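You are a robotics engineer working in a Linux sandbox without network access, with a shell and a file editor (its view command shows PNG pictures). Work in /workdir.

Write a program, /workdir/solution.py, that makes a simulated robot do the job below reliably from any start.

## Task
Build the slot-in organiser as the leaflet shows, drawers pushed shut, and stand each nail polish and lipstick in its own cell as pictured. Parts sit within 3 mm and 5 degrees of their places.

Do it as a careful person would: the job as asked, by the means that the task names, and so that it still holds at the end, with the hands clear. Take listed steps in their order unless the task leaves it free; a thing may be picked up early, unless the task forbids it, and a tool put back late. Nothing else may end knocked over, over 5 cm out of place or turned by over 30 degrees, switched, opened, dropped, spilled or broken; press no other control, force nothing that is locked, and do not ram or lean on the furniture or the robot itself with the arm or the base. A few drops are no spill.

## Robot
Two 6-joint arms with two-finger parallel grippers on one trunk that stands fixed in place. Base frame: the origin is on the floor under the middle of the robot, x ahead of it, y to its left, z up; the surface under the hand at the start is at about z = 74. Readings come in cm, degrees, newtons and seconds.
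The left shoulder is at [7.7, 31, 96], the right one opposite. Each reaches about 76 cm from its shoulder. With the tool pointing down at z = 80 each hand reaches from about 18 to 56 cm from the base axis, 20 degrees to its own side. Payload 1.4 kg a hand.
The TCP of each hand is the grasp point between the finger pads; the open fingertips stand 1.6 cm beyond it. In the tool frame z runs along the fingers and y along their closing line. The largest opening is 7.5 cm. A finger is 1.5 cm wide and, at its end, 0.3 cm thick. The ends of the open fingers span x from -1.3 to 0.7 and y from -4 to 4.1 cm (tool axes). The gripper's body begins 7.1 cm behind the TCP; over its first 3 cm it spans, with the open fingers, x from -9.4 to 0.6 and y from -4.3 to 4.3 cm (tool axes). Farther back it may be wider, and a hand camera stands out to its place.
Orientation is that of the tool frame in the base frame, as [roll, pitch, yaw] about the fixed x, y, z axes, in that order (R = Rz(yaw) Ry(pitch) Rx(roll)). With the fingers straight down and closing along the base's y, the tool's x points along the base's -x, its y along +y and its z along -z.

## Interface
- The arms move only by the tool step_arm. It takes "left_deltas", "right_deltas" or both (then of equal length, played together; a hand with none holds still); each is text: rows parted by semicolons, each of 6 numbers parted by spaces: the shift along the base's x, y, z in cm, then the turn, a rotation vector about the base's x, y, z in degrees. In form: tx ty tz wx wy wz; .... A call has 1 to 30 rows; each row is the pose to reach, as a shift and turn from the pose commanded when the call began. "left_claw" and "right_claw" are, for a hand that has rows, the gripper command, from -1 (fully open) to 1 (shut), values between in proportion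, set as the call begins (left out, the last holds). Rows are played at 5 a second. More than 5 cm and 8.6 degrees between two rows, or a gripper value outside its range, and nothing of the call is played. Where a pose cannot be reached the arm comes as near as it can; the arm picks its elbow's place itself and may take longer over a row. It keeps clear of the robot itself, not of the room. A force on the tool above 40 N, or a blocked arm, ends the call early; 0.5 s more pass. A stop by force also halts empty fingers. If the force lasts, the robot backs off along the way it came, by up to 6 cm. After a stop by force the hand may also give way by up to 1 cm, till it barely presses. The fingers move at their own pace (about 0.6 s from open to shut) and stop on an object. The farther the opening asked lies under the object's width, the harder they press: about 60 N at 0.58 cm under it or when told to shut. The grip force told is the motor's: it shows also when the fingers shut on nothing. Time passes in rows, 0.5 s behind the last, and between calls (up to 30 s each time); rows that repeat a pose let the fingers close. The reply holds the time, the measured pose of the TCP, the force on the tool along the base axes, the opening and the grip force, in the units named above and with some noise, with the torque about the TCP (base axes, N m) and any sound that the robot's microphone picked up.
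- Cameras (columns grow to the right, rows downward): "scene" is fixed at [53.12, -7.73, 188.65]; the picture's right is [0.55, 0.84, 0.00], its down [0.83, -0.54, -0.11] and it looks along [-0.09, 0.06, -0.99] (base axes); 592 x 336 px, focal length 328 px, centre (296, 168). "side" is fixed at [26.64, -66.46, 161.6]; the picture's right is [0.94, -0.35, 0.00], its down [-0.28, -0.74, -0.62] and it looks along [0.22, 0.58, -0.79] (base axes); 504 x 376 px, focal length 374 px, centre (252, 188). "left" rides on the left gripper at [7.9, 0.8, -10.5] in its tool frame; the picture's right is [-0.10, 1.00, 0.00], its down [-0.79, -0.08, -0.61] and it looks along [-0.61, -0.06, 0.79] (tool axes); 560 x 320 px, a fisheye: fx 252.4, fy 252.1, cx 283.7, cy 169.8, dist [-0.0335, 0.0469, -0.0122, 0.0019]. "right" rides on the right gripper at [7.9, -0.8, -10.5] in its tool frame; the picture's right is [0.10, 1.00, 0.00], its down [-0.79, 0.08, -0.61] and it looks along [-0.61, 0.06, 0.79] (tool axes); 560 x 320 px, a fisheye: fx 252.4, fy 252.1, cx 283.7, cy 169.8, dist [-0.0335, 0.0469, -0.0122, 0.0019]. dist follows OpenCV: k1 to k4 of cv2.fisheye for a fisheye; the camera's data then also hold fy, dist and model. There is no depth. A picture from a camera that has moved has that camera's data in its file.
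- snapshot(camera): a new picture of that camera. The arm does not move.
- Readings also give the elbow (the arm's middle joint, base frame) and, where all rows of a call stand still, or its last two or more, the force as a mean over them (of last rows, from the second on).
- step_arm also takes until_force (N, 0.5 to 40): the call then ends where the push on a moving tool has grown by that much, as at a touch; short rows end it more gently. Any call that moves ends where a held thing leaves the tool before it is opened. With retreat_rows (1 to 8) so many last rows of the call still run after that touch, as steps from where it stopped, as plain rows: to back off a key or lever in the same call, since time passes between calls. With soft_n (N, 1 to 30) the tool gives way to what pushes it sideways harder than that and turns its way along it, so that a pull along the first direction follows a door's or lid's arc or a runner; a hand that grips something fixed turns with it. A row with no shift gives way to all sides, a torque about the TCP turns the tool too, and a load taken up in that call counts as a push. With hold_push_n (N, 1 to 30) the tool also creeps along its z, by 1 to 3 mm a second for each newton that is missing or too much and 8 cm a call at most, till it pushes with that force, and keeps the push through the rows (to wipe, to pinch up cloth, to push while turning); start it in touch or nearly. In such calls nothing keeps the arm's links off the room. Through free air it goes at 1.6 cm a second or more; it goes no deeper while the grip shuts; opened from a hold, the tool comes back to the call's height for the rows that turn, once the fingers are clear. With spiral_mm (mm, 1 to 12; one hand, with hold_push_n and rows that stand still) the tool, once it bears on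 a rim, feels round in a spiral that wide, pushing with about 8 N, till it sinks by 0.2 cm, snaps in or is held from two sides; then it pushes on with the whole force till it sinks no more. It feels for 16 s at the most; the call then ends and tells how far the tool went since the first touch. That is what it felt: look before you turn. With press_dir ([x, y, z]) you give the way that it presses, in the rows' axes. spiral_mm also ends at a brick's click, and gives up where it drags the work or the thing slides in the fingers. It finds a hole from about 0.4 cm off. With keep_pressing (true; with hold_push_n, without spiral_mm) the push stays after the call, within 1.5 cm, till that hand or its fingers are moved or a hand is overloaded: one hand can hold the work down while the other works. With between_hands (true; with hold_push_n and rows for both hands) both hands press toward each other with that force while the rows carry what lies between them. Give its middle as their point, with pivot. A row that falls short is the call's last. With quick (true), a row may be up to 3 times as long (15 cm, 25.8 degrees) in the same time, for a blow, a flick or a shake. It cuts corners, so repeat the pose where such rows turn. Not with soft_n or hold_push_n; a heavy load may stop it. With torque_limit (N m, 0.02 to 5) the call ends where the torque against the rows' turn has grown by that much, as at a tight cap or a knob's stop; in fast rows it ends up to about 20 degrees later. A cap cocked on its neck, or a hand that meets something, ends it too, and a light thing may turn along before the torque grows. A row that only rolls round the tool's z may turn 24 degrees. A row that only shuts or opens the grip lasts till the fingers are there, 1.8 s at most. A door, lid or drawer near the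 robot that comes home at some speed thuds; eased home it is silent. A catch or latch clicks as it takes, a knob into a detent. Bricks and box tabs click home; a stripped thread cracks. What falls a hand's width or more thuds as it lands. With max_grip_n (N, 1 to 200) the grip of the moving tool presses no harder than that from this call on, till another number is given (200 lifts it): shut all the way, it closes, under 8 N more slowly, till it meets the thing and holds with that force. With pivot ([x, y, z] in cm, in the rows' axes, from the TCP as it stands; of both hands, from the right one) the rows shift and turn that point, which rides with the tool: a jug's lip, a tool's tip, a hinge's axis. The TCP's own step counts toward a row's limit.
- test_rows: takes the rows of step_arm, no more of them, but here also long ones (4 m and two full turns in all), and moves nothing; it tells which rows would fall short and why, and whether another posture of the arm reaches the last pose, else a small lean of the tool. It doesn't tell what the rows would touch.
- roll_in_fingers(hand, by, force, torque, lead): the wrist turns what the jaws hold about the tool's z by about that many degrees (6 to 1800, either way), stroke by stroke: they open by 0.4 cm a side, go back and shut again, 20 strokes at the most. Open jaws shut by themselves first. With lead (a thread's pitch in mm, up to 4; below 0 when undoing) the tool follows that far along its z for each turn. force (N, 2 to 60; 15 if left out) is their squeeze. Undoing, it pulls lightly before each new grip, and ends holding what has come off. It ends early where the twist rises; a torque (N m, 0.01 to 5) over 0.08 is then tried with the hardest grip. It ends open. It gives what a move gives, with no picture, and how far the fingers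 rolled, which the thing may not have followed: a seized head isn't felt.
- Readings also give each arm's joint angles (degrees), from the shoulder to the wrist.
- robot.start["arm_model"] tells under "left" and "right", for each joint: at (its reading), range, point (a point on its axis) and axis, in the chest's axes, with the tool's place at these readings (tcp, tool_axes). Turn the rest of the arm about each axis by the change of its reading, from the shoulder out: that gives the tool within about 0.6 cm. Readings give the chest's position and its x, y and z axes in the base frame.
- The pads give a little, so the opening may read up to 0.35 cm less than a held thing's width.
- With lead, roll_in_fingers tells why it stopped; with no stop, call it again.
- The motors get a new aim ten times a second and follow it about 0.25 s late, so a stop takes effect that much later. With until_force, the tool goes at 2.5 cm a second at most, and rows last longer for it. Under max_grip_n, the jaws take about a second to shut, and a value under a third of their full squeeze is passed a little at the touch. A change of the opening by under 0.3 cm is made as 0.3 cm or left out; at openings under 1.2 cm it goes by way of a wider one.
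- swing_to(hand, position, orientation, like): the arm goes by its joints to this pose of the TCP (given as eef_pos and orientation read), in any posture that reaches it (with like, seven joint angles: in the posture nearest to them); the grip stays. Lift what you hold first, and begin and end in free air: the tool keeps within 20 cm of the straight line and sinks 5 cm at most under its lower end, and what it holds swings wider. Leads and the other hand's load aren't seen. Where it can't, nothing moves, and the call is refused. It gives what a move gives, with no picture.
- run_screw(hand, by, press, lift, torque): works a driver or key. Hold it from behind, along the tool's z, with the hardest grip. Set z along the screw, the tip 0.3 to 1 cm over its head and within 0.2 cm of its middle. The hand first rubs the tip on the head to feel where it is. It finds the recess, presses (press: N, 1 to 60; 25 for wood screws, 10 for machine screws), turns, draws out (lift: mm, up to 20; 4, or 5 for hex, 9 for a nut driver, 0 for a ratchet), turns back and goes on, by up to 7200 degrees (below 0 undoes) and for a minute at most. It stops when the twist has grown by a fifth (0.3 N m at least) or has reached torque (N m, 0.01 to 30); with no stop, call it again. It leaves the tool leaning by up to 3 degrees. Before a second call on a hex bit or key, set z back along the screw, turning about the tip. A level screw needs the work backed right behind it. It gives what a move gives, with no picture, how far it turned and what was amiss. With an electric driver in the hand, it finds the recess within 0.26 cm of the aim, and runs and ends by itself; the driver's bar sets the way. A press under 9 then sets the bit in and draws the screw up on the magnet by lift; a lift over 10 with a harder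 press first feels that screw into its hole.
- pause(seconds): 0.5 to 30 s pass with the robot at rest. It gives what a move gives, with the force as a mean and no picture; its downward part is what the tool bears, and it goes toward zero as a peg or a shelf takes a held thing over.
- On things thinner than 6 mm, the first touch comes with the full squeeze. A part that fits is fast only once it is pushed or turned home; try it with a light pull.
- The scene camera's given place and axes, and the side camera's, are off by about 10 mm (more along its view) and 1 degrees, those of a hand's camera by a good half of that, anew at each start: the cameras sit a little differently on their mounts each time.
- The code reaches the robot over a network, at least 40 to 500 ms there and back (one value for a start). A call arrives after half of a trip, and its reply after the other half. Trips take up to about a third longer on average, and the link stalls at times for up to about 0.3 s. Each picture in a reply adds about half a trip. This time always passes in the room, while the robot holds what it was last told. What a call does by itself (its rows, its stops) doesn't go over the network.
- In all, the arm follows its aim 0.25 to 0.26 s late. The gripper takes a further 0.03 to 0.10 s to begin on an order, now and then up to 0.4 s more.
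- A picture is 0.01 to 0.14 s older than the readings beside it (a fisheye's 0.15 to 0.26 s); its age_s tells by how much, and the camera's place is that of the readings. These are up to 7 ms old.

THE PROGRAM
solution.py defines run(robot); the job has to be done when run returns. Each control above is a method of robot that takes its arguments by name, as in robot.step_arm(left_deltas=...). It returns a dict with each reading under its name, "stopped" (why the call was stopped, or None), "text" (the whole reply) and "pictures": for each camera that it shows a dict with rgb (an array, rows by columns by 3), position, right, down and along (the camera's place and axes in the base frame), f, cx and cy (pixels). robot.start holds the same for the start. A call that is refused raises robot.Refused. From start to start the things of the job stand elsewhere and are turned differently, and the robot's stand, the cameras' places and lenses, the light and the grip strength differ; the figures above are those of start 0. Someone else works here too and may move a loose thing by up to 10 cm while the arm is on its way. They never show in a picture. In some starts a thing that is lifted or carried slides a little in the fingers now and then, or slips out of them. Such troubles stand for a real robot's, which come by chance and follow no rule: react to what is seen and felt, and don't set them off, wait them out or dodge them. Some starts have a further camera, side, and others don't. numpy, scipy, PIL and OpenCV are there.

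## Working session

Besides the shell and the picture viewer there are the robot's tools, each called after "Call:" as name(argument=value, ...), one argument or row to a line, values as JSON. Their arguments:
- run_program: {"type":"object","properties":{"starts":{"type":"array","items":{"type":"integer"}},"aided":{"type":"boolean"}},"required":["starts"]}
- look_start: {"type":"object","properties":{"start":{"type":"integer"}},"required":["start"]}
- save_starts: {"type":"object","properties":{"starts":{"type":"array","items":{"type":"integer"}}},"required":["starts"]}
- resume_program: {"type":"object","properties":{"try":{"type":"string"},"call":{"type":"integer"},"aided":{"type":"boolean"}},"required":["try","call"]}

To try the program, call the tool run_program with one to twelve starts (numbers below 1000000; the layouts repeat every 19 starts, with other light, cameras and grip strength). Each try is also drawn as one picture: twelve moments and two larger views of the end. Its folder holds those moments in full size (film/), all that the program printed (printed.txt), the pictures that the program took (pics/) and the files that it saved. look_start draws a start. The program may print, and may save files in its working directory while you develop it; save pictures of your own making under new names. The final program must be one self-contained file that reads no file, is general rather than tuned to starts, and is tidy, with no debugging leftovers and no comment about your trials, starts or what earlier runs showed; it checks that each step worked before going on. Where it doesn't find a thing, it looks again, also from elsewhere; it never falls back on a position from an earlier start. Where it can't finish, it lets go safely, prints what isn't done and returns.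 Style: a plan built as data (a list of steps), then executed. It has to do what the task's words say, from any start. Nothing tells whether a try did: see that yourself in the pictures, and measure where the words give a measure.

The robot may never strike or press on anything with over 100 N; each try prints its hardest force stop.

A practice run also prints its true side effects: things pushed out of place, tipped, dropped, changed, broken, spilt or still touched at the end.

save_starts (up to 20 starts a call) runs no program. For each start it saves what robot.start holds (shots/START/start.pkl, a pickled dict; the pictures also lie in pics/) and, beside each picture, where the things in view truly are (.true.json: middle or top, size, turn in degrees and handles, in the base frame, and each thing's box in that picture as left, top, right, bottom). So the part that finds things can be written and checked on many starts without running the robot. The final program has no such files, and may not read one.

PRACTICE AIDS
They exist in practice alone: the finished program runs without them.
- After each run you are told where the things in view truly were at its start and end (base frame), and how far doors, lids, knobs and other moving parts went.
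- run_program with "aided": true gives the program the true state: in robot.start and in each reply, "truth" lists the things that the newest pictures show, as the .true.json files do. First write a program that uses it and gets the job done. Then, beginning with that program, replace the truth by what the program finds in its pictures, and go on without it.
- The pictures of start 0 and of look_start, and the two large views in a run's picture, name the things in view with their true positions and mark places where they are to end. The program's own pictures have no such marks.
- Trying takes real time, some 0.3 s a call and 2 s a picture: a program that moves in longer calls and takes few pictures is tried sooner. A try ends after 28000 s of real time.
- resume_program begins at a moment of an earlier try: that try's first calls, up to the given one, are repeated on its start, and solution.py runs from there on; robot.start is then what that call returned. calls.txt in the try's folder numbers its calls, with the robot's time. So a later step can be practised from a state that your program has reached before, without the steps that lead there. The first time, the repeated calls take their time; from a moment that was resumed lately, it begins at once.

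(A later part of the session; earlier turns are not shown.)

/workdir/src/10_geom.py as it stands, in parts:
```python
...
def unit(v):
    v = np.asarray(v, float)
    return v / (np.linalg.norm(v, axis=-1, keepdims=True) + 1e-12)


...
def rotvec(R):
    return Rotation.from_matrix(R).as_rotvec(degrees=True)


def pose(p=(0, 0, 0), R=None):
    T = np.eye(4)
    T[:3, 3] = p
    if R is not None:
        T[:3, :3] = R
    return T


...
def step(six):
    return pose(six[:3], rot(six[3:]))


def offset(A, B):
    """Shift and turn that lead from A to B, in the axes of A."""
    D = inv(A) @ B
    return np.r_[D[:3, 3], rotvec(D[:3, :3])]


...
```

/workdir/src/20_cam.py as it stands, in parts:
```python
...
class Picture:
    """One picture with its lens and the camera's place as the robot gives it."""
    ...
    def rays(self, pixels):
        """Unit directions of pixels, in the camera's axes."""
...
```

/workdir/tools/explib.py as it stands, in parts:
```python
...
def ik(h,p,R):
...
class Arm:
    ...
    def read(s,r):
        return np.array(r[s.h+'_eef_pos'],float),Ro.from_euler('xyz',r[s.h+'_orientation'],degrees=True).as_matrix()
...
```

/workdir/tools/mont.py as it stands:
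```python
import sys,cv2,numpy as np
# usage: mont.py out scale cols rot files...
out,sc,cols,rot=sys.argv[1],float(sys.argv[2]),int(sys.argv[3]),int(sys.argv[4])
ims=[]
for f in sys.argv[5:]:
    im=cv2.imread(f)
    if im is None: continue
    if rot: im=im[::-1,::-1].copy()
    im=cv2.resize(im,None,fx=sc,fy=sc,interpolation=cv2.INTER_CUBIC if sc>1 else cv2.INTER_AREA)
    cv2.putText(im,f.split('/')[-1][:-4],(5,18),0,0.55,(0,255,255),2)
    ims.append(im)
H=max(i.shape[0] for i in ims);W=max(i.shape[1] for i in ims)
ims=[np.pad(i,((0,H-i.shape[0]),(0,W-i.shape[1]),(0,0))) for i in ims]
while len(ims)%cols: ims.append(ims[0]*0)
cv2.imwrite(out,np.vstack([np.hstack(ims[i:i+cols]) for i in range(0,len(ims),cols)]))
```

```bash
cd /workdir; cat > tools/rl.py <<'E'
import pickle,cv2,json,numpy as np
def load(D):
    out=[];f=open(D+'/log.pkl','rb')
    while True:
        try: out.append(pickle.load(f))
        except EOFError: break
    return out
def picdata(D,n,cam):
    d=json.load(open(f'{D}/pics/{n:03d}_{cam}.json')); d['rgb']=cv2.imread(f'{D}/pics/{n:03d}_{cam}.png')[:,:,::-1]
    return d
def plot(series,out,W=1500,h=170):
    ims=[]
    cols=[(200,0,0),(0,0,220),(0,150,0),(0,140,200),(150,0,150)]
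    for name,ys in series:
        im=np.full((h,W,3),255,np.uint8); lo=min(np.nanmin(y) for y in ys); hi=max(np.nanmax(y) for y in ys)+1e-9
        if lo<0<hi: cv2.line(im,(0,int(h-8-(0-lo)/(hi-lo)*(h-16))),(W,int(h-8-(0-lo)/(hi-lo)*(h-16))),(200,200,200))
        for y,c in zip(ys,cols):
            pts=np.c_[np.linspace(60,W-10,len(y)),h-8-(np.array(y)-lo)/(hi-lo)*(h-16)].astype(np.int32)
            cv2.polylines(im,[pts],False,c,1,cv2.LINE_AA)
            for p in pts: cv2.circle(im,tuple(int(x) for x in p),2,c,-1)
        cv2.putText(im,'%.2f'%hi,(2,14),0,.45,(0,0,0));cv2.putText(im,'%.2f'%lo,(2,h-4),0,.45,(0,0,0));cv2.putText(im,name,(2,h//2),0,.5,(0,0,0)); im[-1]=0
        ims.append(im)
    cv2.imwrite(out,np.vstack(ims))
E
cat > tools/an1.py <<'E'
import sys; sys.path.insert(0,'tools')
from explib import *
from rl import *
D='runs/005_start0'; L=load(D)
h='right'
p=np.array(L[0][2][h+'_eef_pos']);R=Ro.from_euler('xyz',L[0][2][h+'_orientation'],degrees=True).as_matrix()
C=[];Q=[];F=[]
for n,(name,kw,r) in enumerate(L):
    if name=='step_arm' and h+'_deltas' in kw:
        d=np.array(kw[h+'_deltas'].split(';')[-1].split(),float); p=p+d[:3]; R=Ro.from_rotvec(d[3:],degrees=True).as_matrix()@R
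    if name in('step_arm','pause') and 38<r['time_s']<100 and (name=='pause' or h+'_deltas' in kw) and p[2]<85:
        C.append(ik(h,p,R)); Q.append(ik(h,r[h+'_eef_pos'],Ro.from_euler('xyz',r[h+'_orientation'],degrees=True).as_matrix())); F.append(name=='pause')
C=np.array(C);Q=np.array(Q); print(C[0],np.where(F))
plot([(f'q{j}',[C[:,j]-C[0,j],Q[:,j]-C[0,j],Q[:,j]-C[:,j]]) for j in range(6)],'v/a.png')
E
python3 tools/an1.py; grep -n UNREACH runs/005_start0/printed.txt
```

```text
[ 35.26  59.11  55.03  57.89  90.65 -64.79] (array([11, 22, 33, 44, 55, 66]),)
84:UNREACH [50. -2. 81.] None
```

View /workdir/v/a.png

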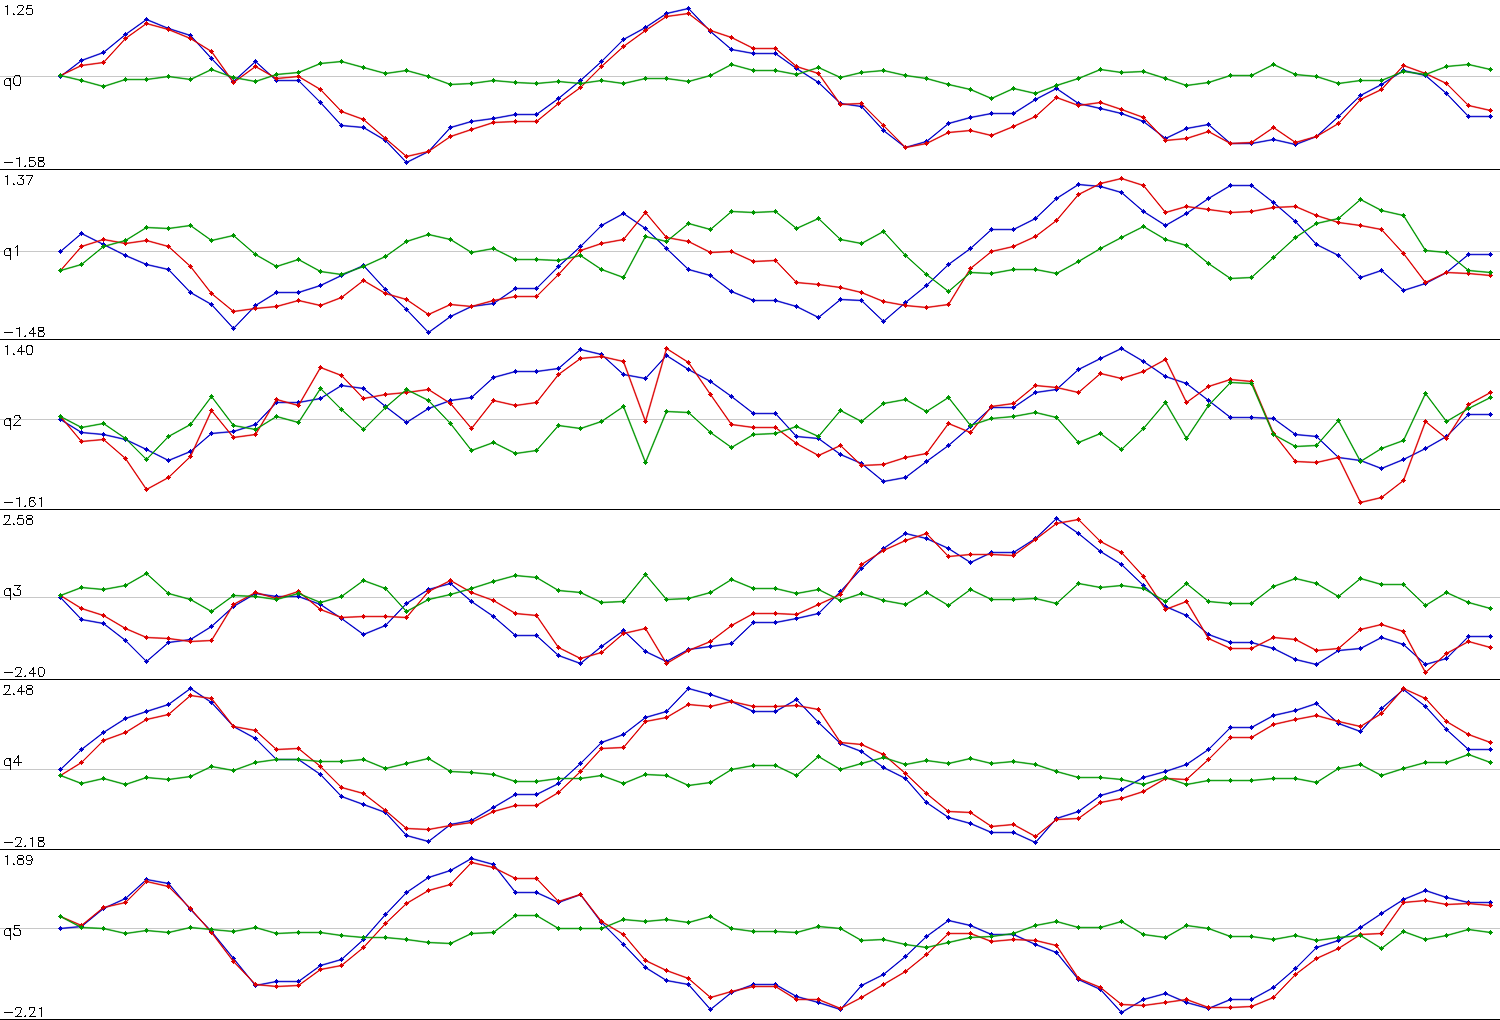

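```bash
cd /workdir; cat > tools/an2.py <<'E'
import sys; sys.path.insert(0,'tools')
from explib import *
from rl import *
D='runs/005_start0'; L=load(D)
h='right'
p=np.array(L[0][2][h+'_eef_pos']);R=Ro.from_euler('xyz',L[0][2][h+'_orientation'],degrees=True).as_matrix()
C=[];Q=[];F=[];R0=None
for n,(name,kw,r) in enumerate(L):
    if name=='step_arm' and h+'_deltas' in kw:
        d=np.array(kw[h+'_deltas'].split(';')[-1].split(),float); p=p+d[:3]; R=Ro.from_rotvec(d[3:],degrees=True).as_matrix()@R
    if name in('step_arm','pause') and 38<r['time_s']<100 and (name=='pause' or h+'_deltas' in kw) and p[2]<85:
        if R0 is None: R0=R
        rv=lambda R:Ro.from_matrix(R@R0.T).as_rotvec(degrees=True)
        C.append(np.r_[p,rv(R)]); Q.append(np.r_[r[h+'_eef_pos'],rv(Ro.from_euler('xyz',r[h+'_orientation'],degrees=True).as_matrix())]); F.append(name=='pause')
        if len(C)<14: print(n,r['time_s'],ik(h,p,R),r[h+'_joint angles'],r[h+'_wrist_force'])
C=np.array(C);Q=np.array(Q); print(C[0],np.where(F))
plot([(f'x{j}',[C[:,j]-C[0,j],Q[:,j]-C[0,j],Q[:,j]-C[:,j]]) for j in range(6)],'v/a.png')
E
python3 tools/an2.py
```

```text
32 38.4 [ 35.26  59.11  55.03  57.89  90.65 -64.79] [35.3, 58.8, 0.0, 55.1, 58.0, 90.5, -64.5] [-1.2, -0.2, 0.0]
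34 39.2 [ 35.54  59.45  54.77  57.19  91.27 -64.73] [35.4, 59.2, 0.0, 54.6, 57.6, 90.8, -64.7] [2.7, 1.9, 0.2]
35 40.1 [ 35.7   59.24  54.73  57.05  91.79 -64.23] [35.5, 59.3, 0.0, 54.6, 57.4, 91.5, -64.2] [-3.9, -3.3, 0.3]
37 40.9 [ 36.02  59.04  54.64  56.49  92.21 -63.96] [36.0, 59.2, 0.0, 54.3, 56.8, 91.8, -64.1] [2.1, 1.3, 0.1]
38 41.7 [ 36.3   58.87  54.45  55.82  92.42 -63.48] [36.2, 59.2, 0.0, 53.9, 56.5, 92.2, -63.5] [-0.4, -0.7, 0.8]
40 42.5 [ 36.13  58.78  54.23  56.43  92.63 -63.56] [36.1, 59.2, 0.0, 54.0, 56.5, 92.3, -63.6] [1.1, -0.3, 0.3]
41 43.3 [ 36.01  58.35  54.41  56.55  93.12 -64.26] [36.0, 58.9, 0.0, 54.2, 56.5, 92.9, -64.2] [-1.6, -1.5, -0.2]
43 44.1 [ 35.58  58.13  54.76  56.95  92.7  -64.86] [35.7, 58.3, 0.0, 55.3, 56.5, 92.8, -64.9] [2.3, 1.9, 0.1]
44 44.9 [ 35.17  57.69  54.79  57.61  91.96 -65.58] [35.1, 58.0, 0.0, 54.6, 57.7, 92.0, -65.7] [5.1, 2.8, -0.6]
46 45.8 [ 35.53  58.11  54.94  58.03  91.6  -66.29] [35.4, 58.1, 0.0, 54.6, 58.1, 91.9, -66.2] [-0.4, 0.3, 0.2]
47 46.5 [ 35.18  58.36  55.36  57.94  90.96 -66.19] [35.2, 58.2, 0.0, 55.2, 58.0, 91.3, -66.3] [0.3, 0.7, 0.2]
48 48.1 [ 35.18  58.36  55.36  57.94  90.96 -66.19] [35.3, 58.2, 0.0, 55.4, 58.0, 91.3, -66.2] [0.6, -0.4, 0.0]
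50 49.0 [ 34.78  58.48  55.44  57.68  90.5  -65.75] [35.0, 58.2, 0.0, 55.8, 57.7, 90.7, -65.8] [-4.6, -3.7, 0.2]
[50. -4. 81.  0.  0.  0.] (array([11, 22, 33, 44, 55, 66]),)
```

View /workdir/v/a.png

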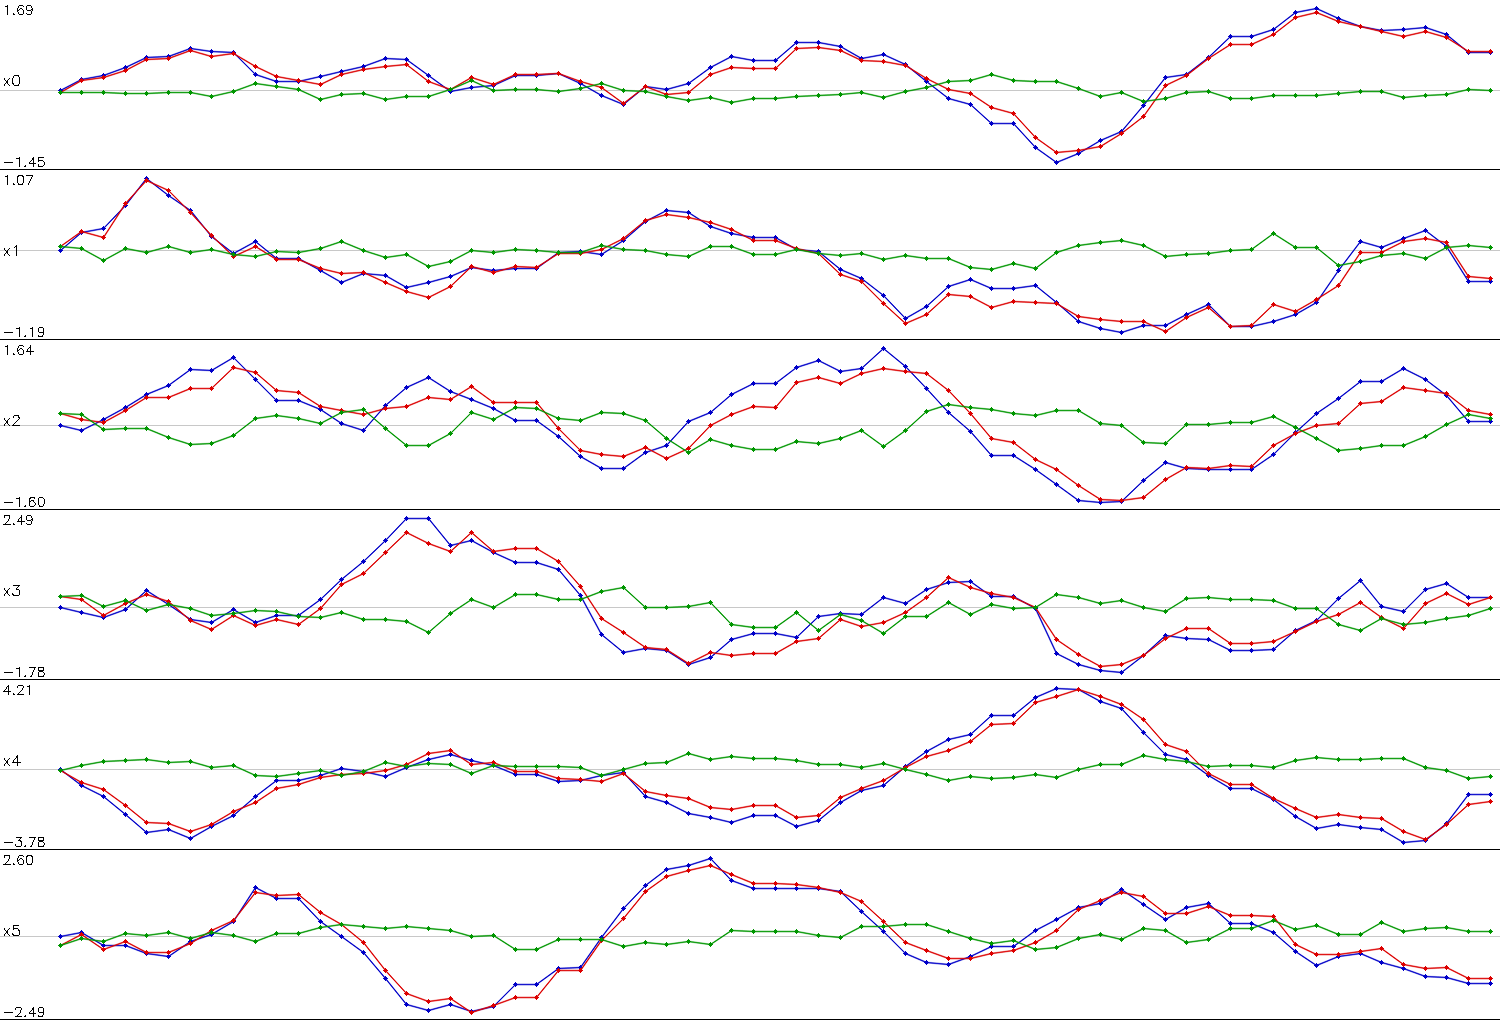

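```bash
cd /workdir; cat > src/30_shapes.py <<'E'
# ----------------------------------------------------------------------------------------------
# Shapes of the parts. Each part's origin is the middle of its underside; x runs along it.
# ----------------------------------------------------------------------------------------------


def box(x0, x1, y0, y1, z0, z1):
    return np.array([[min(x0, x1), min(y0, y1), min(z0, z1)], [max(x0, x1), max(y0, y1), max(z0, z1)]], float)


def slab(length, width, z0, z1, x=0.0, y=0.0):
    return box(x - length / 2, x + length / 2, y - width / 2, y + width / 2, z0, z1)


def corners(b):
    return np.array(list(itertools.product(*b.T)))


class Solid:
    """Boxes with boxes cut out of them; knows its outer edges as short pieces, and what it hides."""

    def __init__(self, material, boxes, cuts=(), rounded=0.0, plain=(), spacing=0.25):
        self.material = material
        every = np.array(list(boxes) + list(cuts))
        grid = [np.unique(every[:, :, a].round(4)) for a in range(3)]
        middles = np.stack(np.meshgrid(*[(g[1:] + g[:-1]) / 2 for g in grid], indexing="ij"), -1)
        full = np.zeros(middles.shape[:3], bool)
        for index, b in enumerate(every):
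            full[((middles > b[0]) & (middles < b[1])).all(-1)] = index < len(boxes)
        self.boxes = np.array(list(self._merged(grid, full)) + list(plain))
        self.hull = np.array([self.boxes[:, 0].min(0), self.boxes[:, 1].max(0)])
        pieces = np.concatenate(list(self._edges(grid, np.pad(full, 1), spacing)))
        for b in boxes if rounded else ():
            off = np.abs(np.abs(pieces[:, :2] - b[:, :2].mean(0)) - (b[1, :2] - b[0, :2]) / 2)
            level = (pieces[:, 2] > b[0, 2] - 1e-3) & (pieces[:, 2] < b[1, 2] + 1e-3)
            pieces = pieces[~((off < rounded).all(1) & level)]
        self.pieces = pieces

    @staticmethod
    def _merged(grid, full):
        left = full.copy()
        while left.any():
            low = np.argwhere(left)[0]
            high = low + 1
            for a in range(3):
                while high[a] < full.shape[a]:
                    wider = high + (np.arange(3) == a)
                    if not full[tuple(map(slice, low, wider))].all():
                        break
                    high = wider
            left[tuple(map(slice, low, high))] = False
            yield [[grid[a][low[a]] for a in range(3)], [grid[a][high[a]] for a in range(3)]]

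    @staticmethod
    def _edges(grid, full, spacing):
        axes = np.eye(3)
        for a, b, c in ((0, 1, 2), (1, 2, 0), (2, 0, 1)):
            cells = full.transpose(a, b, c)
            for j, k, db, dc in itertools.product(range(len(grid[b])), range(len(grid[c])), (0, 1), (0, 1)):
                round_line = cells[1:-1, j:j + 2, k:k + 2]
                runs, _ = ndimage.label((round_line.sum((1, 2)) == 1) & round_line[:, db, dc])
                for (run,) in ndimage.find_objects(runs):
                    start, end = grid[a][run.start], grid[a][run.stop]
                    count = max(1, round((end - start - 0.2) / spacing))
                    along = start + 0.1 + (np.arange(count) + 0.5) / count * (end - start - 0.2)
                    points = along[:, None] * axes[a] + grid[b][j] * axes[b] + grid[c][k] * axes[c]
                    rest = np.r_[axes[a], (1 - 2 * db) * axes[b], (1 - 2 * dc) * axes[c]]
                    yield np.c_[points, np.tile(rest, (count, 1))]

    def outline(self, eye):
        """Edge pieces facing the eye: points, directions, outward directions, ways into the brighter face,
        and whether another face of the part lies on the other side."""
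        p, t, n1, n2 = np.split(self.pieces, 4, axis=1)
        sight = unit(eye - p)
        c1, c2 = (n1 * sight).sum(1), (n2 * sight).sum(1)
        first = np.where((c1 > 0) & (c2 > 0), n1[:, 2] + 0.1 * c1 > n2[:, 2] + 0.1 * c2, c1 > c2)
        inward = -np.where(first[:, None], n2, n1)
        crease = (c1 > 0) & (c2 > 0)
        keep = (np.maximum(c1, c2) > 0) & ~(crease & (np.abs(t[:, 2]) > 0.5) & (np.minimum(c1, c2) < 0.15))
        return p[keep], t[keep], (n1 + n2)[keep], inward[keep], crease[keep]

    def hides(self, eye, points):
        """Which points lie behind the part as seen from the eye (all in the part's axes)."""
        way = points - eye
        way = 1 / np.where(np.abs(way) < 1e-9, 1e-9, way)
        hidden = self._hit(self.hull[None], eye, way)
        if hidden.any():
            hidden[hidden] = self._hit(self.boxes, eye, way[hidden])
        return hidden

    @staticmethod
    def _hit(boxes, eye, reciprocal):
        a = (boxes[None, :, 0] - eye) * reciprocal[:, None]
        b = (boxes[None, :, 1] - eye) * reciprocal[:, None]
        enter, leave = np.minimum(a, b).max(-1), np.maximum(a, b).min(-1)
        return ((enter < leave) & (enter < 1) & (leave > 0)).any(1)


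BASE_TOP, GROOVE_FLOOR, GROOVE_X, GROOVE_Y, SIDE_Y, SLOT = 1.6, 0.8, 8.9, 3.7, 0.1, 0.66
DECK_FLOOR, DECK_TOP, CELL_X, NOTCH = 1.0, 3.4, 4.4, 0.46


def grooves(z0, z1):
    return [slab(20.26, SLOT, z0, z1, y=GROOVE_Y)] + [slab(SLOT, 9.86, z0, z1, s * GROOVE_X, SIDE_Y) for s in (-1, 1)]


BASE = Solid("wood", [slab(21.4, 11.6, 0, BASE_TOP)], grooves(GROOVE_FLOOR, BASE_TOP), 0.5,
             plain=[box(-0.2, 0.2, -4.6, 3.2, BASE_TOP, 2.0)])
DECK = Solid("wood", [slab(21.4, 11.6, 0, DECK_FLOOR), slab(18.8, 9.4, DECK_FLOOR, DECK_TOP)],
             [slab(17.2, 7.8, DECK_FLOOR, DECK_TOP), slab(17.8, NOTCH, DECK_FLOOR, DECK_TOP)]
             + [slab(NOTCH, 8.4, DECK_FLOOR, DECK_TOP, i * CELL_X) for i in (-1, 0, 1)], 0.5)
BACK = Solid("white", [slab(20.2, 0.6, 0, 6)], [slab(SLOT, 0.6, 3, 6, s * GROOVE_X) for s in (-1, 1)])
SIDE = Solid("white", [slab(9.8, 0.6, 0, 6)], [slab(SLOT, 0.6, 0, 3, GROOVE_Y - SIDE_Y)])
LONG = Solid("white", [slab(17.7, 0.4, 0, 3)], [slab(NOTCH, 0.4, 1.5, 3, i * CELL_X) for i in (-1, 0, 1)])
SHORT = Solid("white", [slab(8.3, 0.4, 0, 3)], [slab(NOTCH, 0.4, 0, 1.5)])


E
cat > tools/fing.py <<'E'
import sys; sys.path.insert(0,'tools')
from rl import *
D='runs/005_start0'; L=load(D)
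ims=[]
for n,(name,kw,r) in enumerate(L):
    if name=='snapshot' and (n<25 or n>188): print(n,kw)
E
python3 tools/fing.py; D=runs/005_start0/pics; python3 tools/mont.py v/a.png 1.7 2 1 $D/006_right.png $D/022_right.png $D/004_left.png $D/020_left.png $D/192_left.png $D/199_left.png
```

```text
4 {'camera': 'left'}
6 {'camera': 'right'}
8 {'camera': 'left'}
10 {'camera': 'right'}
12 {'camera': 'left'}
14 {'camera': 'right'}
16 {'camera': 'left'}
18 {'camera': 'right'}
20 {'camera': 'left'}
22 {'camera': 'right'}
24 {'camera': 'left'}
189 {'camera': 'left'}
192 {'camera': 'left'}
194 {'camera': 'left'}
196 {'camera': 'left'}
199 {'camera': 'left'}
201 {'camera': 'left'}
203 {'camera': 'left'}[ WARN:0@0.008] global loadsave.cpp:275 findDecoder imread_('runs/005_start0/pics/006_right.png'): can't open/read file: check file path/integrity
[ WARN:0@0.008] global loadsave.cpp:275 findDecoder imread_('runs/005_start0/pics/022_right.png'): can't open/read file: check file path/integrity
[ WARN:0@0.008] global loadsave.cpp:275 findDecoder imread_('runs/005_start0/pics/004_left.png'): can't open/read file: check file path/integrity
[ WARN:0@0.008] global loadsave.cpp:275 findDecoder imread_('runs/005_start0/pics/020_left.png'): can't open/read file: check file path/integrity
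[ WARN:0@0.008] global loadsave.cpp:275 findDecoder imread_('runs/005_start0/pics/192_left.png'): can't open/read file: check file path/integrity
[ WARN:0@0.008] global loadsave.cpp:275 findDecoder imread_('runs/005_start0/pics/199_left.png'): can't open/read file: check file path/integrity
Traceback (most recent call last):
  File "/workdir/tools/mont.py", line 12, in <module>
    H=max(i.shape[0] for i in ims);W=max(i.shape[1] for i in ims)
ValueError: max() iterable argument is empty
```

View /workdir/v/a.png

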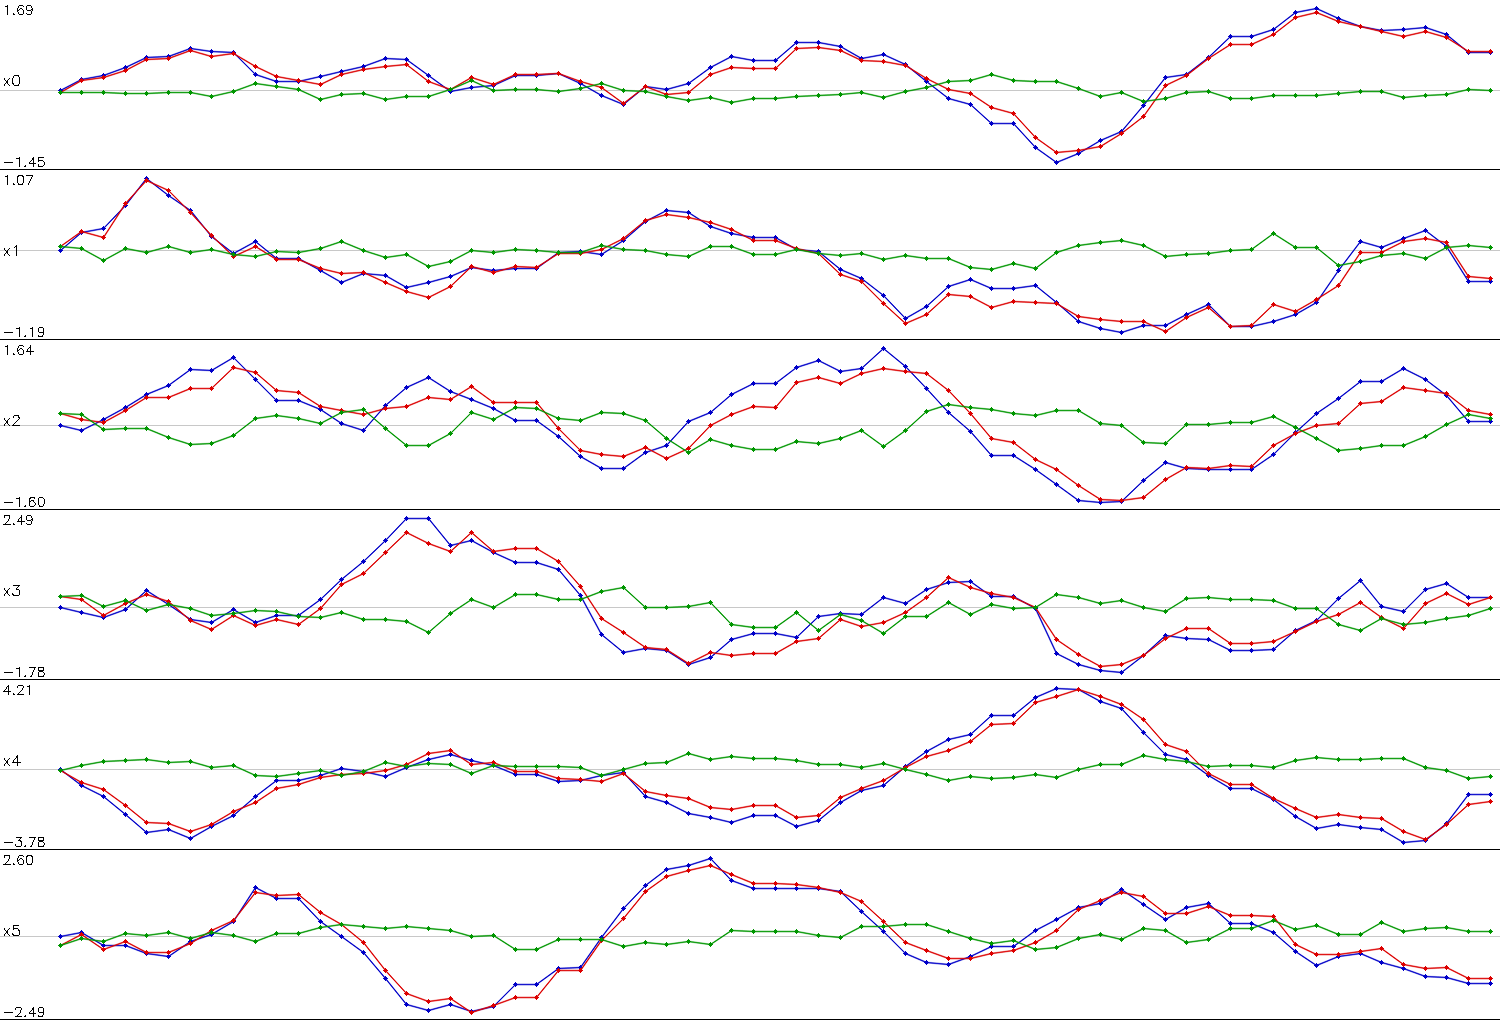

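```bash
cd /workdir; ls runs/005_start0/pics | grep png | tr '\n' ' '; sed -n '1,8p;186,204p' runs/005_start0/calls.txt | tr '\n' ';'
```

```text
000_left.png 000_right.png 000_scene.png 000_side.png 005_left.png 007_right.png 009_left.png 012_right.png 014_left.png 016_right.png 019_left.png 021_right.png 023_left.png 026_right.png 028_left.png 030_right.png 033_left.png 035_right.png 039_right.png 042_right.png 045_right.png 048_right.png 052_right.png 056_right.png 060_right.png 063_right.png 066_right.png 070_right.png 074_right.png 077_right.png 081_right.png 084_right.png 087_right.png 092_right.png 095_right.png 098_right.png 102_right.png 105_right.png 110_right.png 113_right.png 116_right.png 119_right.png 123_right.png 127_right.png 131_right.png 134_right.png 137_right.png 141_right.png 145_right.png 149_left.png 152_left.png 156_left.png 159_left.png 162_left.png 167_left.png 170_left.png 173_left.png 177_left.png 180_left.png 184_left.png 188_left.png 191_left.png 194_left.png 197_left.png 202_left.png 205_left.png 208_left.png 211_left.png 215_left.png 217_left.png 219_left.png 222_left.png 225_left.png 227_left.png 1 2.2 s step_arm;2 4.7 s step_arm;3 6.5 s step_arm;4 6.5 s snapshot;5 8.3 s step_arm;6 8.4 s snapshot;7 10.4 s step_arm;8 10.4 s snapshot;186 134.9 s snapshot;187 135.7 s step_arm;188 136.5 s step_arm;189 136.6 s snapshot;190 138.1 s step_arm;191 140.5 s step_arm;192 140.6 s snapshot;193 141.9 s step_arm;194 142.0 s snapshot;195 142.8 s step_arm;196 142.8 s snapshot;197 144.4 s step_arm;198 145.2 s step_arm;199 145.2 s snapshot;200 147.2 s step_arm;201 147.3 s snapshot;202 149.3 s step_arm;203 149.3 s snapshot;
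```

```bash
cd /workdir; df -h . | tail -1; cat >> tools/rl.py <<'E'
import glob,os
def picfiles(D,L=None):
    L=L or load(D)
    fs=sorted((f for f in glob.glob(D+'/pics/*.png') if not os.path.basename(f).startswith('000_')),key=lambda f:int(os.path.basename(f).split('_')[0]))
    ns=[n for n,(name,kw,r) in enumerate(L) if name=='snapshot']
    return dict(zip(ns,fs[len(fs)-len(ns):] if len(fs)>=len(ns) else fs))
def getpic(D,L,n,files=None):
    files=files or picfiles(D,L)
    cam=L[n][1]['camera']; d=dict(L[n][2]['pictures'][cam]); d['rgb']=cv2.imread(files[n])[:,:,::-1]
    return d
def reading(L,n):
    while 'time_s' not in L[n][2]: n-=1
    return L[n][2]
E
D=runs/005_start0/pics; python3 tools/mont.py v/a.png 1.7 2 1 $D/007_right.png $D/026_right.png $D/005_left.png $D/023_left.png $D/215_left.png $D/222_left.png
```

```text
/dev/vda        252G  1.5G   80G   2% /
```

View /workdir/v/a.png

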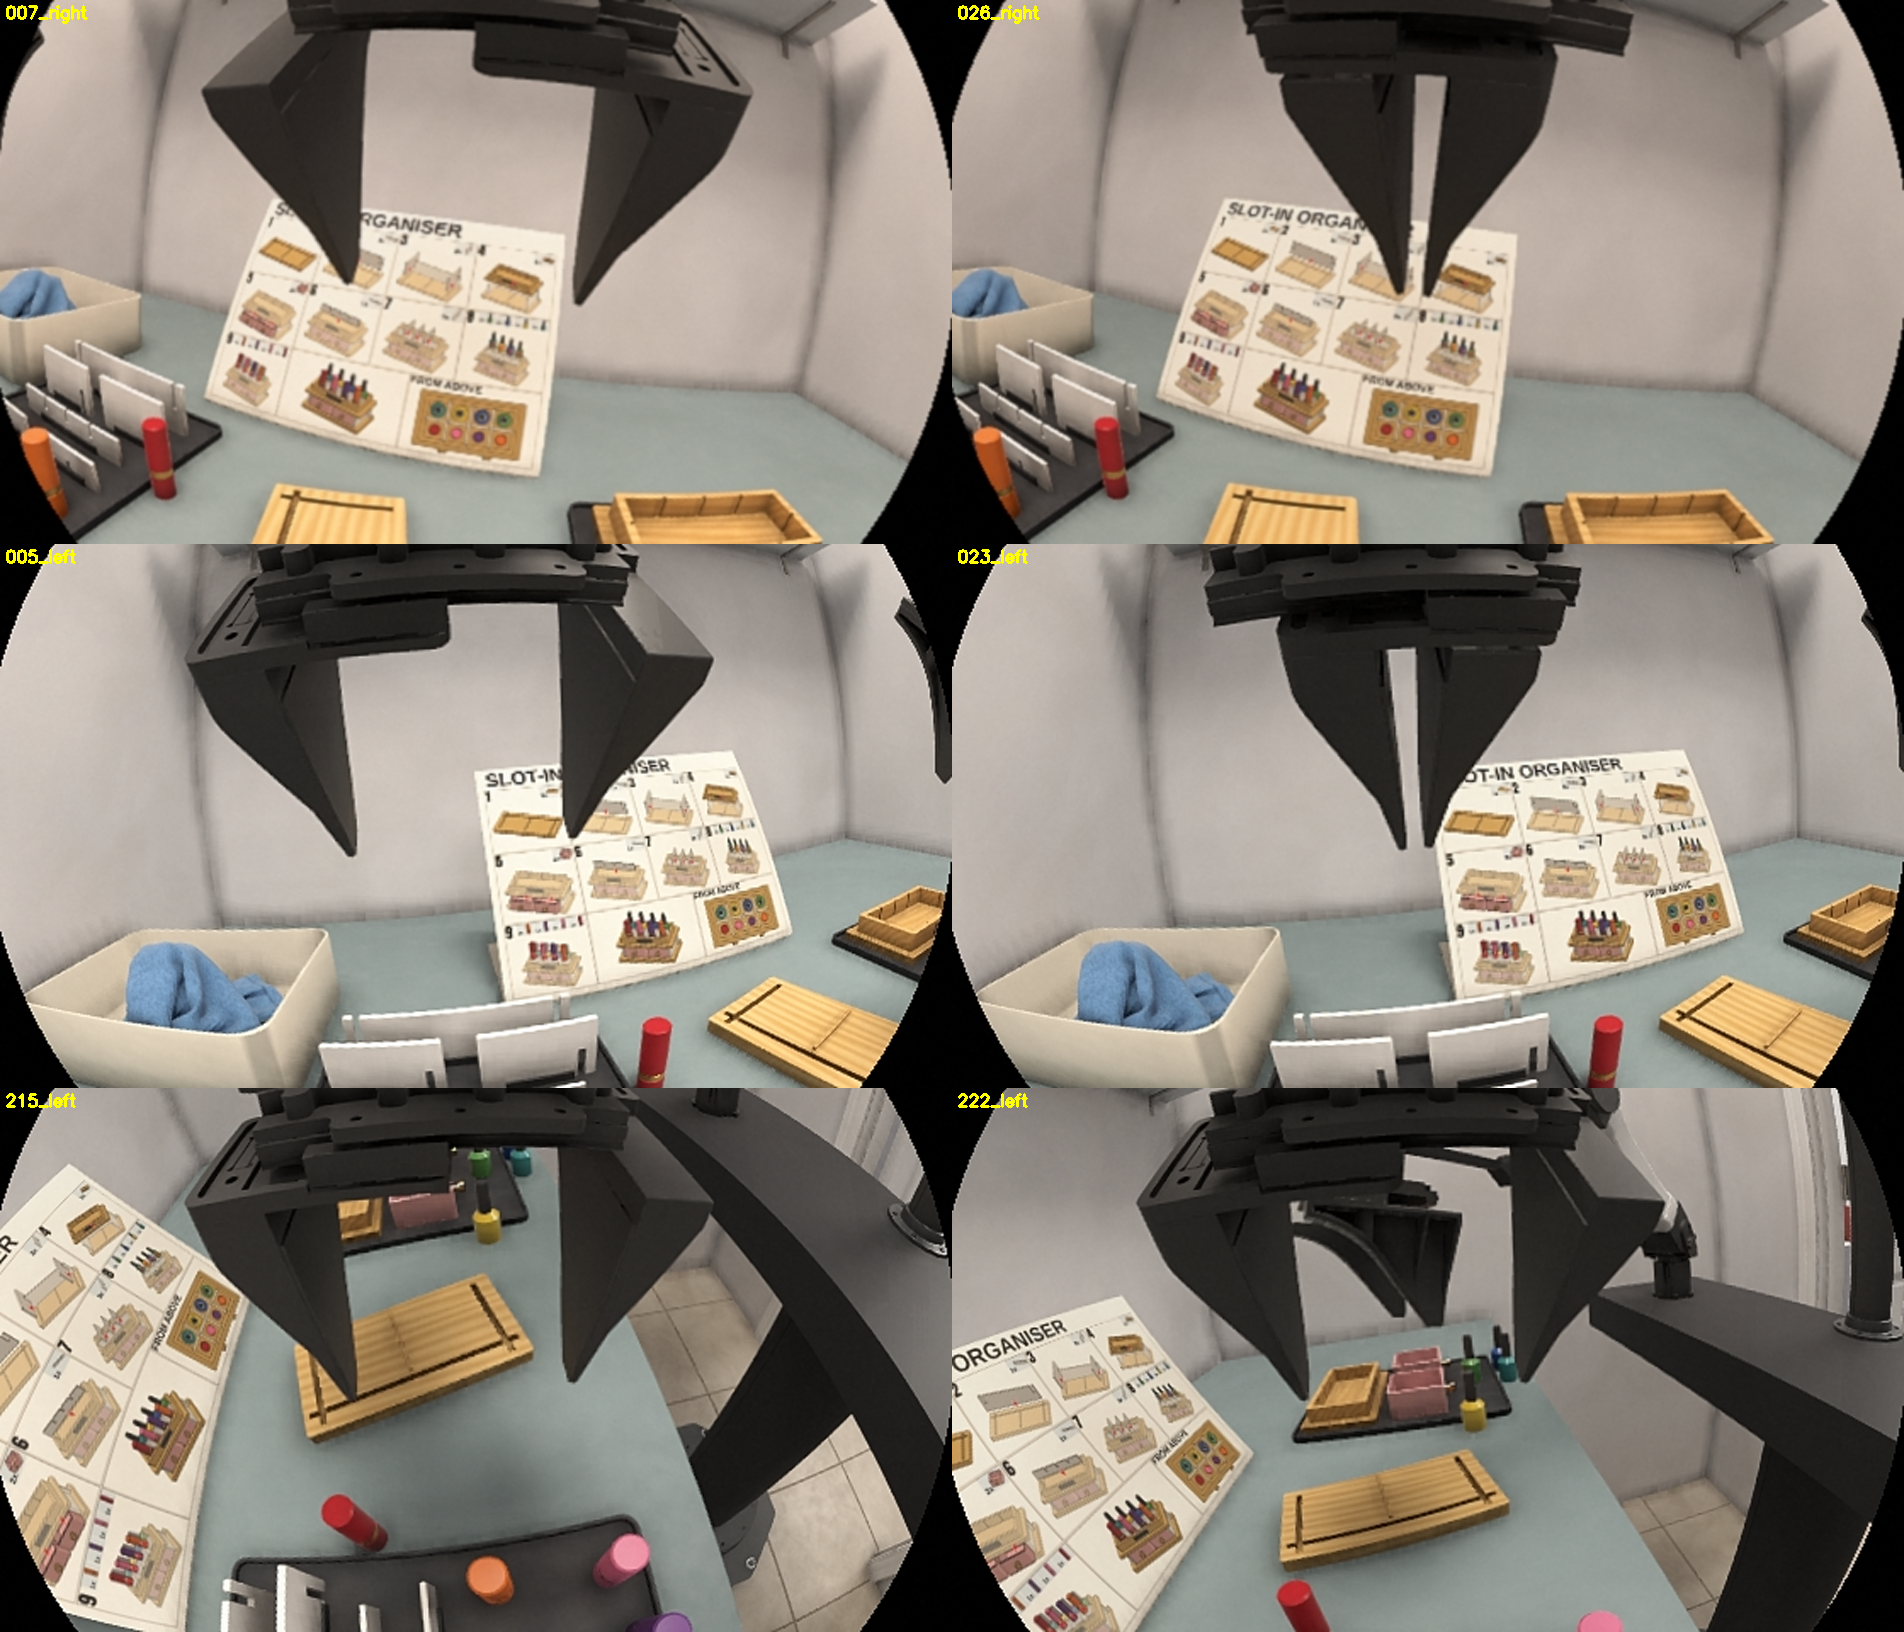

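```bash
cd /workdir; cat > tools/g.py <<'E'
import cv2,numpy as np,sys
def gam(f,x0,y0,x1,y1,sc):
    im=cv2.imread(f)[y0:y1,x0:x1]
    im=(255*np.clip(im/130.,0,1)**0.9).astype(np.uint8)
    im=cv2.resize(im,None,fx=sc,fy=sc,interpolation=cv2.INTER_CUBIC)
    return im
D='runs/005_start0/pics/'
a=gam(D+'007_right.png',100,130,460,320,4); b=gam(D+'021_right.png',100,130,460,320,4)
cv2.imwrite('v/a.png',np.vstack([a,b]))
E
python3 tools/g.py
```

```text
(no output)
```

View /workdir/v/a.png

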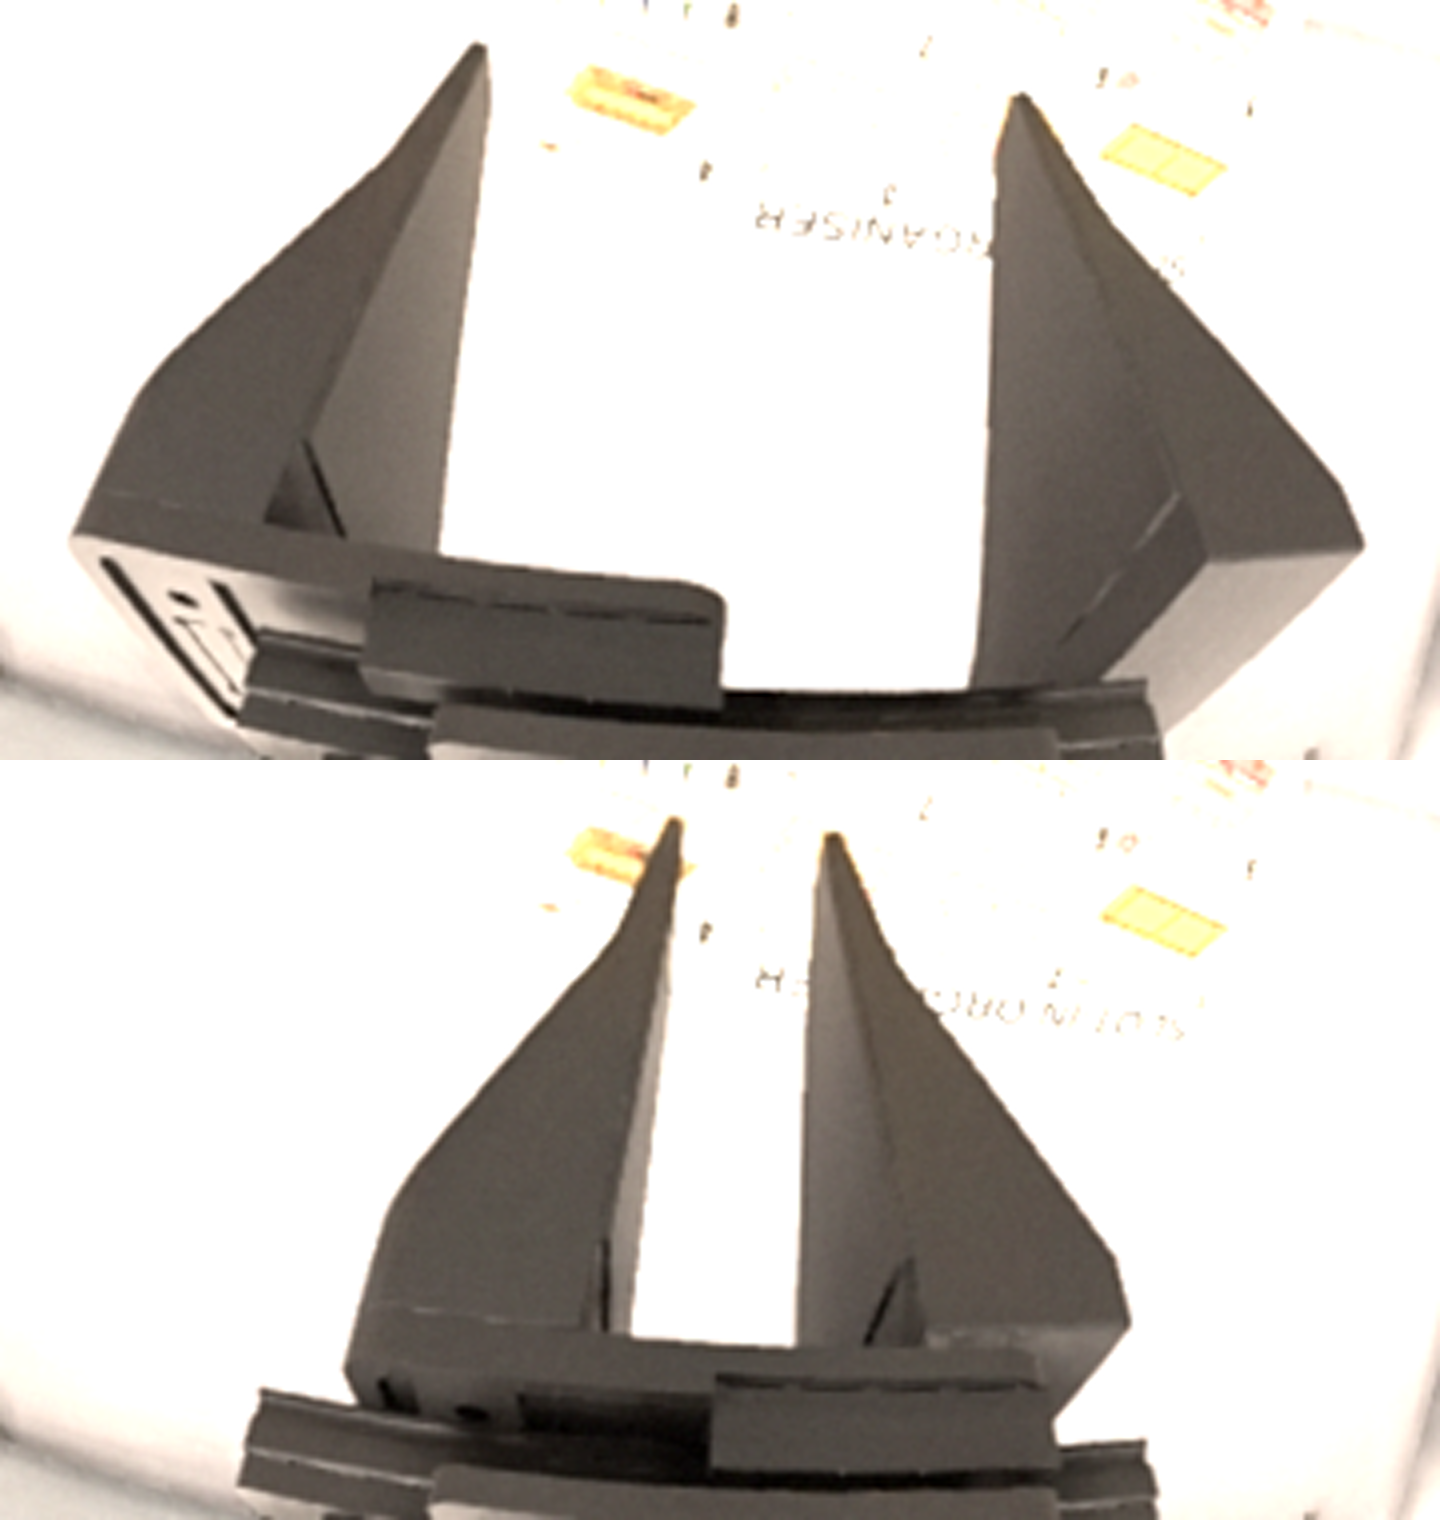

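```bash
cd /workdir; cat > tools/g2.py <<'E'
import sys,pickle; sys.path.insert(0,'tools')
for f in ('10_geom','20_cam'): exec(open(f'/workdir/src/{f}.py').read())
from rl import *
np.set_printoptions(precision=3,suppress=True,linewidth=170)
def toolT(r,h): return pose(r[h+'_eef_pos'],Rotation.from_euler('xyz',r[h+'_orientation'],degrees=True).as_matrix())
M={}
for h in ('left','right'):
    Ms=[]
    for s in range(19):
        d=pickle.load(open(f'shots/{s}/start.pkl','rb')); Ms.append(inv(toolT(d,h))@Picture(d['pictures'][h]).T)
    o=np.array([offset(Ms[0],m) for m in Ms]); M[h]=Ms[0]@step(o.mean(0)); print(h,M[h],o.std(0),rotvec(M[h][:3,:3]))
pic=Picture(d['pictures']['right']); m=M['right']
c=lambda a:np.array(a)/4+[100,130]-.5
for name,s,a,b in [('tip',-1,(478,44),(675,58)),('far',-1,(489,95),(680,110)),('kink',-1,(388,158),(617,178)),('sh',-1,(145,385),(393,445)),('base',-1,(72,540),(346,608)),('notch',-1,(304,438),(605,480)),('arm',-1,(722,600),(1035,600)),
  ('tip',1,(1020,93),(833,72)),('far',1,(997,150),(820,118)),('sh',1,(1340,487),(1115,497)),('base',1,(1364,547),(1131,563)),('ib',1,(1207,562),(925,568))]:
    r1=m[:3,:3]@pic.rays(c(a)); r2=m[:3,:3]@pic.rays(c(b)); o1=m[:3,3]-[0,s*3.745,0]; o2=m[:3,3]-[0,s*.95,0]
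    t=np.linalg.lstsq(np.c_[r1,-r2],o2-o1,rcond=None)[0]; print(name,s,o1+t[0]*r1,o2+t[1]*r2)
ims=[]
for s in range(19):
    ims.append(cv2.imread(f'shots/{s}/pics/000_right.png')[110:230,190:400])
ims.append(ims[0]*0)
cv2.imwrite('v/a.png',cv2.resize(np.vstack([np.hstack(ims[i:i+5]) for i in range(0,20,5)]),None,fx=1.5,fy=1.5))
E
python3 tools/g2.py
```

```text
left [[ -0.097  -0.787  -0.609   7.914]
 [  0.995  -0.077  -0.06    0.766]
 [  0.     -0.612   0.791 -10.535]
 [  0.      0.      0.      1.   ]] [0.072 0.044 0.031 0.044 0.046 0.052] [-28.428 -31.378  91.752]
right [[  0.098  -0.787  -0.609   7.922]
 [  0.995   0.077   0.06   -0.784]
 [  0.     -0.612   0.791 -10.56 ]
 [  0.      0.      0.      1.   ]] [0.024 0.027 0.027 0.052 0.063 0.048] [-30.556 -27.709  81.082]
tip -1 [0.441 0.064 1.348] [0.443 0.064 1.35 ]
far -1 [-0.412  0.193  1.335] [-0.419  0.193  1.33 ]
kink -1 [ 0.473 -0.486 -1.39 ] [ 0.459 -0.486 -1.402]
sh -1 [ 0.154 -2.307 -4.993] [ 0.035 -2.324 -5.174]
base -1 [ 0.139 -2.351 -6.905] [ 0.099 -2.354 -6.997]
notch -1 [ 0.485 -0.24  -5.541] [ 0.45  -0.242 -5.593]
arm -1 [ 0.168  3.614 -6.578] [ 0.169  3.614 -6.575]
tip 1 [0.405 0.385 1.31 ] [0.442 0.385 1.333]
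far 1 [-0.706  0.329  1.382] [-0.496  0.352  1.525]
sh 1 [ 0.401  2.644 -5.652] [ 0.42   2.644 -5.624]
base 1 [ 0.434  2.601 -6.444] [ 0.462  2.602 -6.395]
ib 1 [ 0.455  0.622 -6.44 ] [ 0.485  0.624 -6.389]
```

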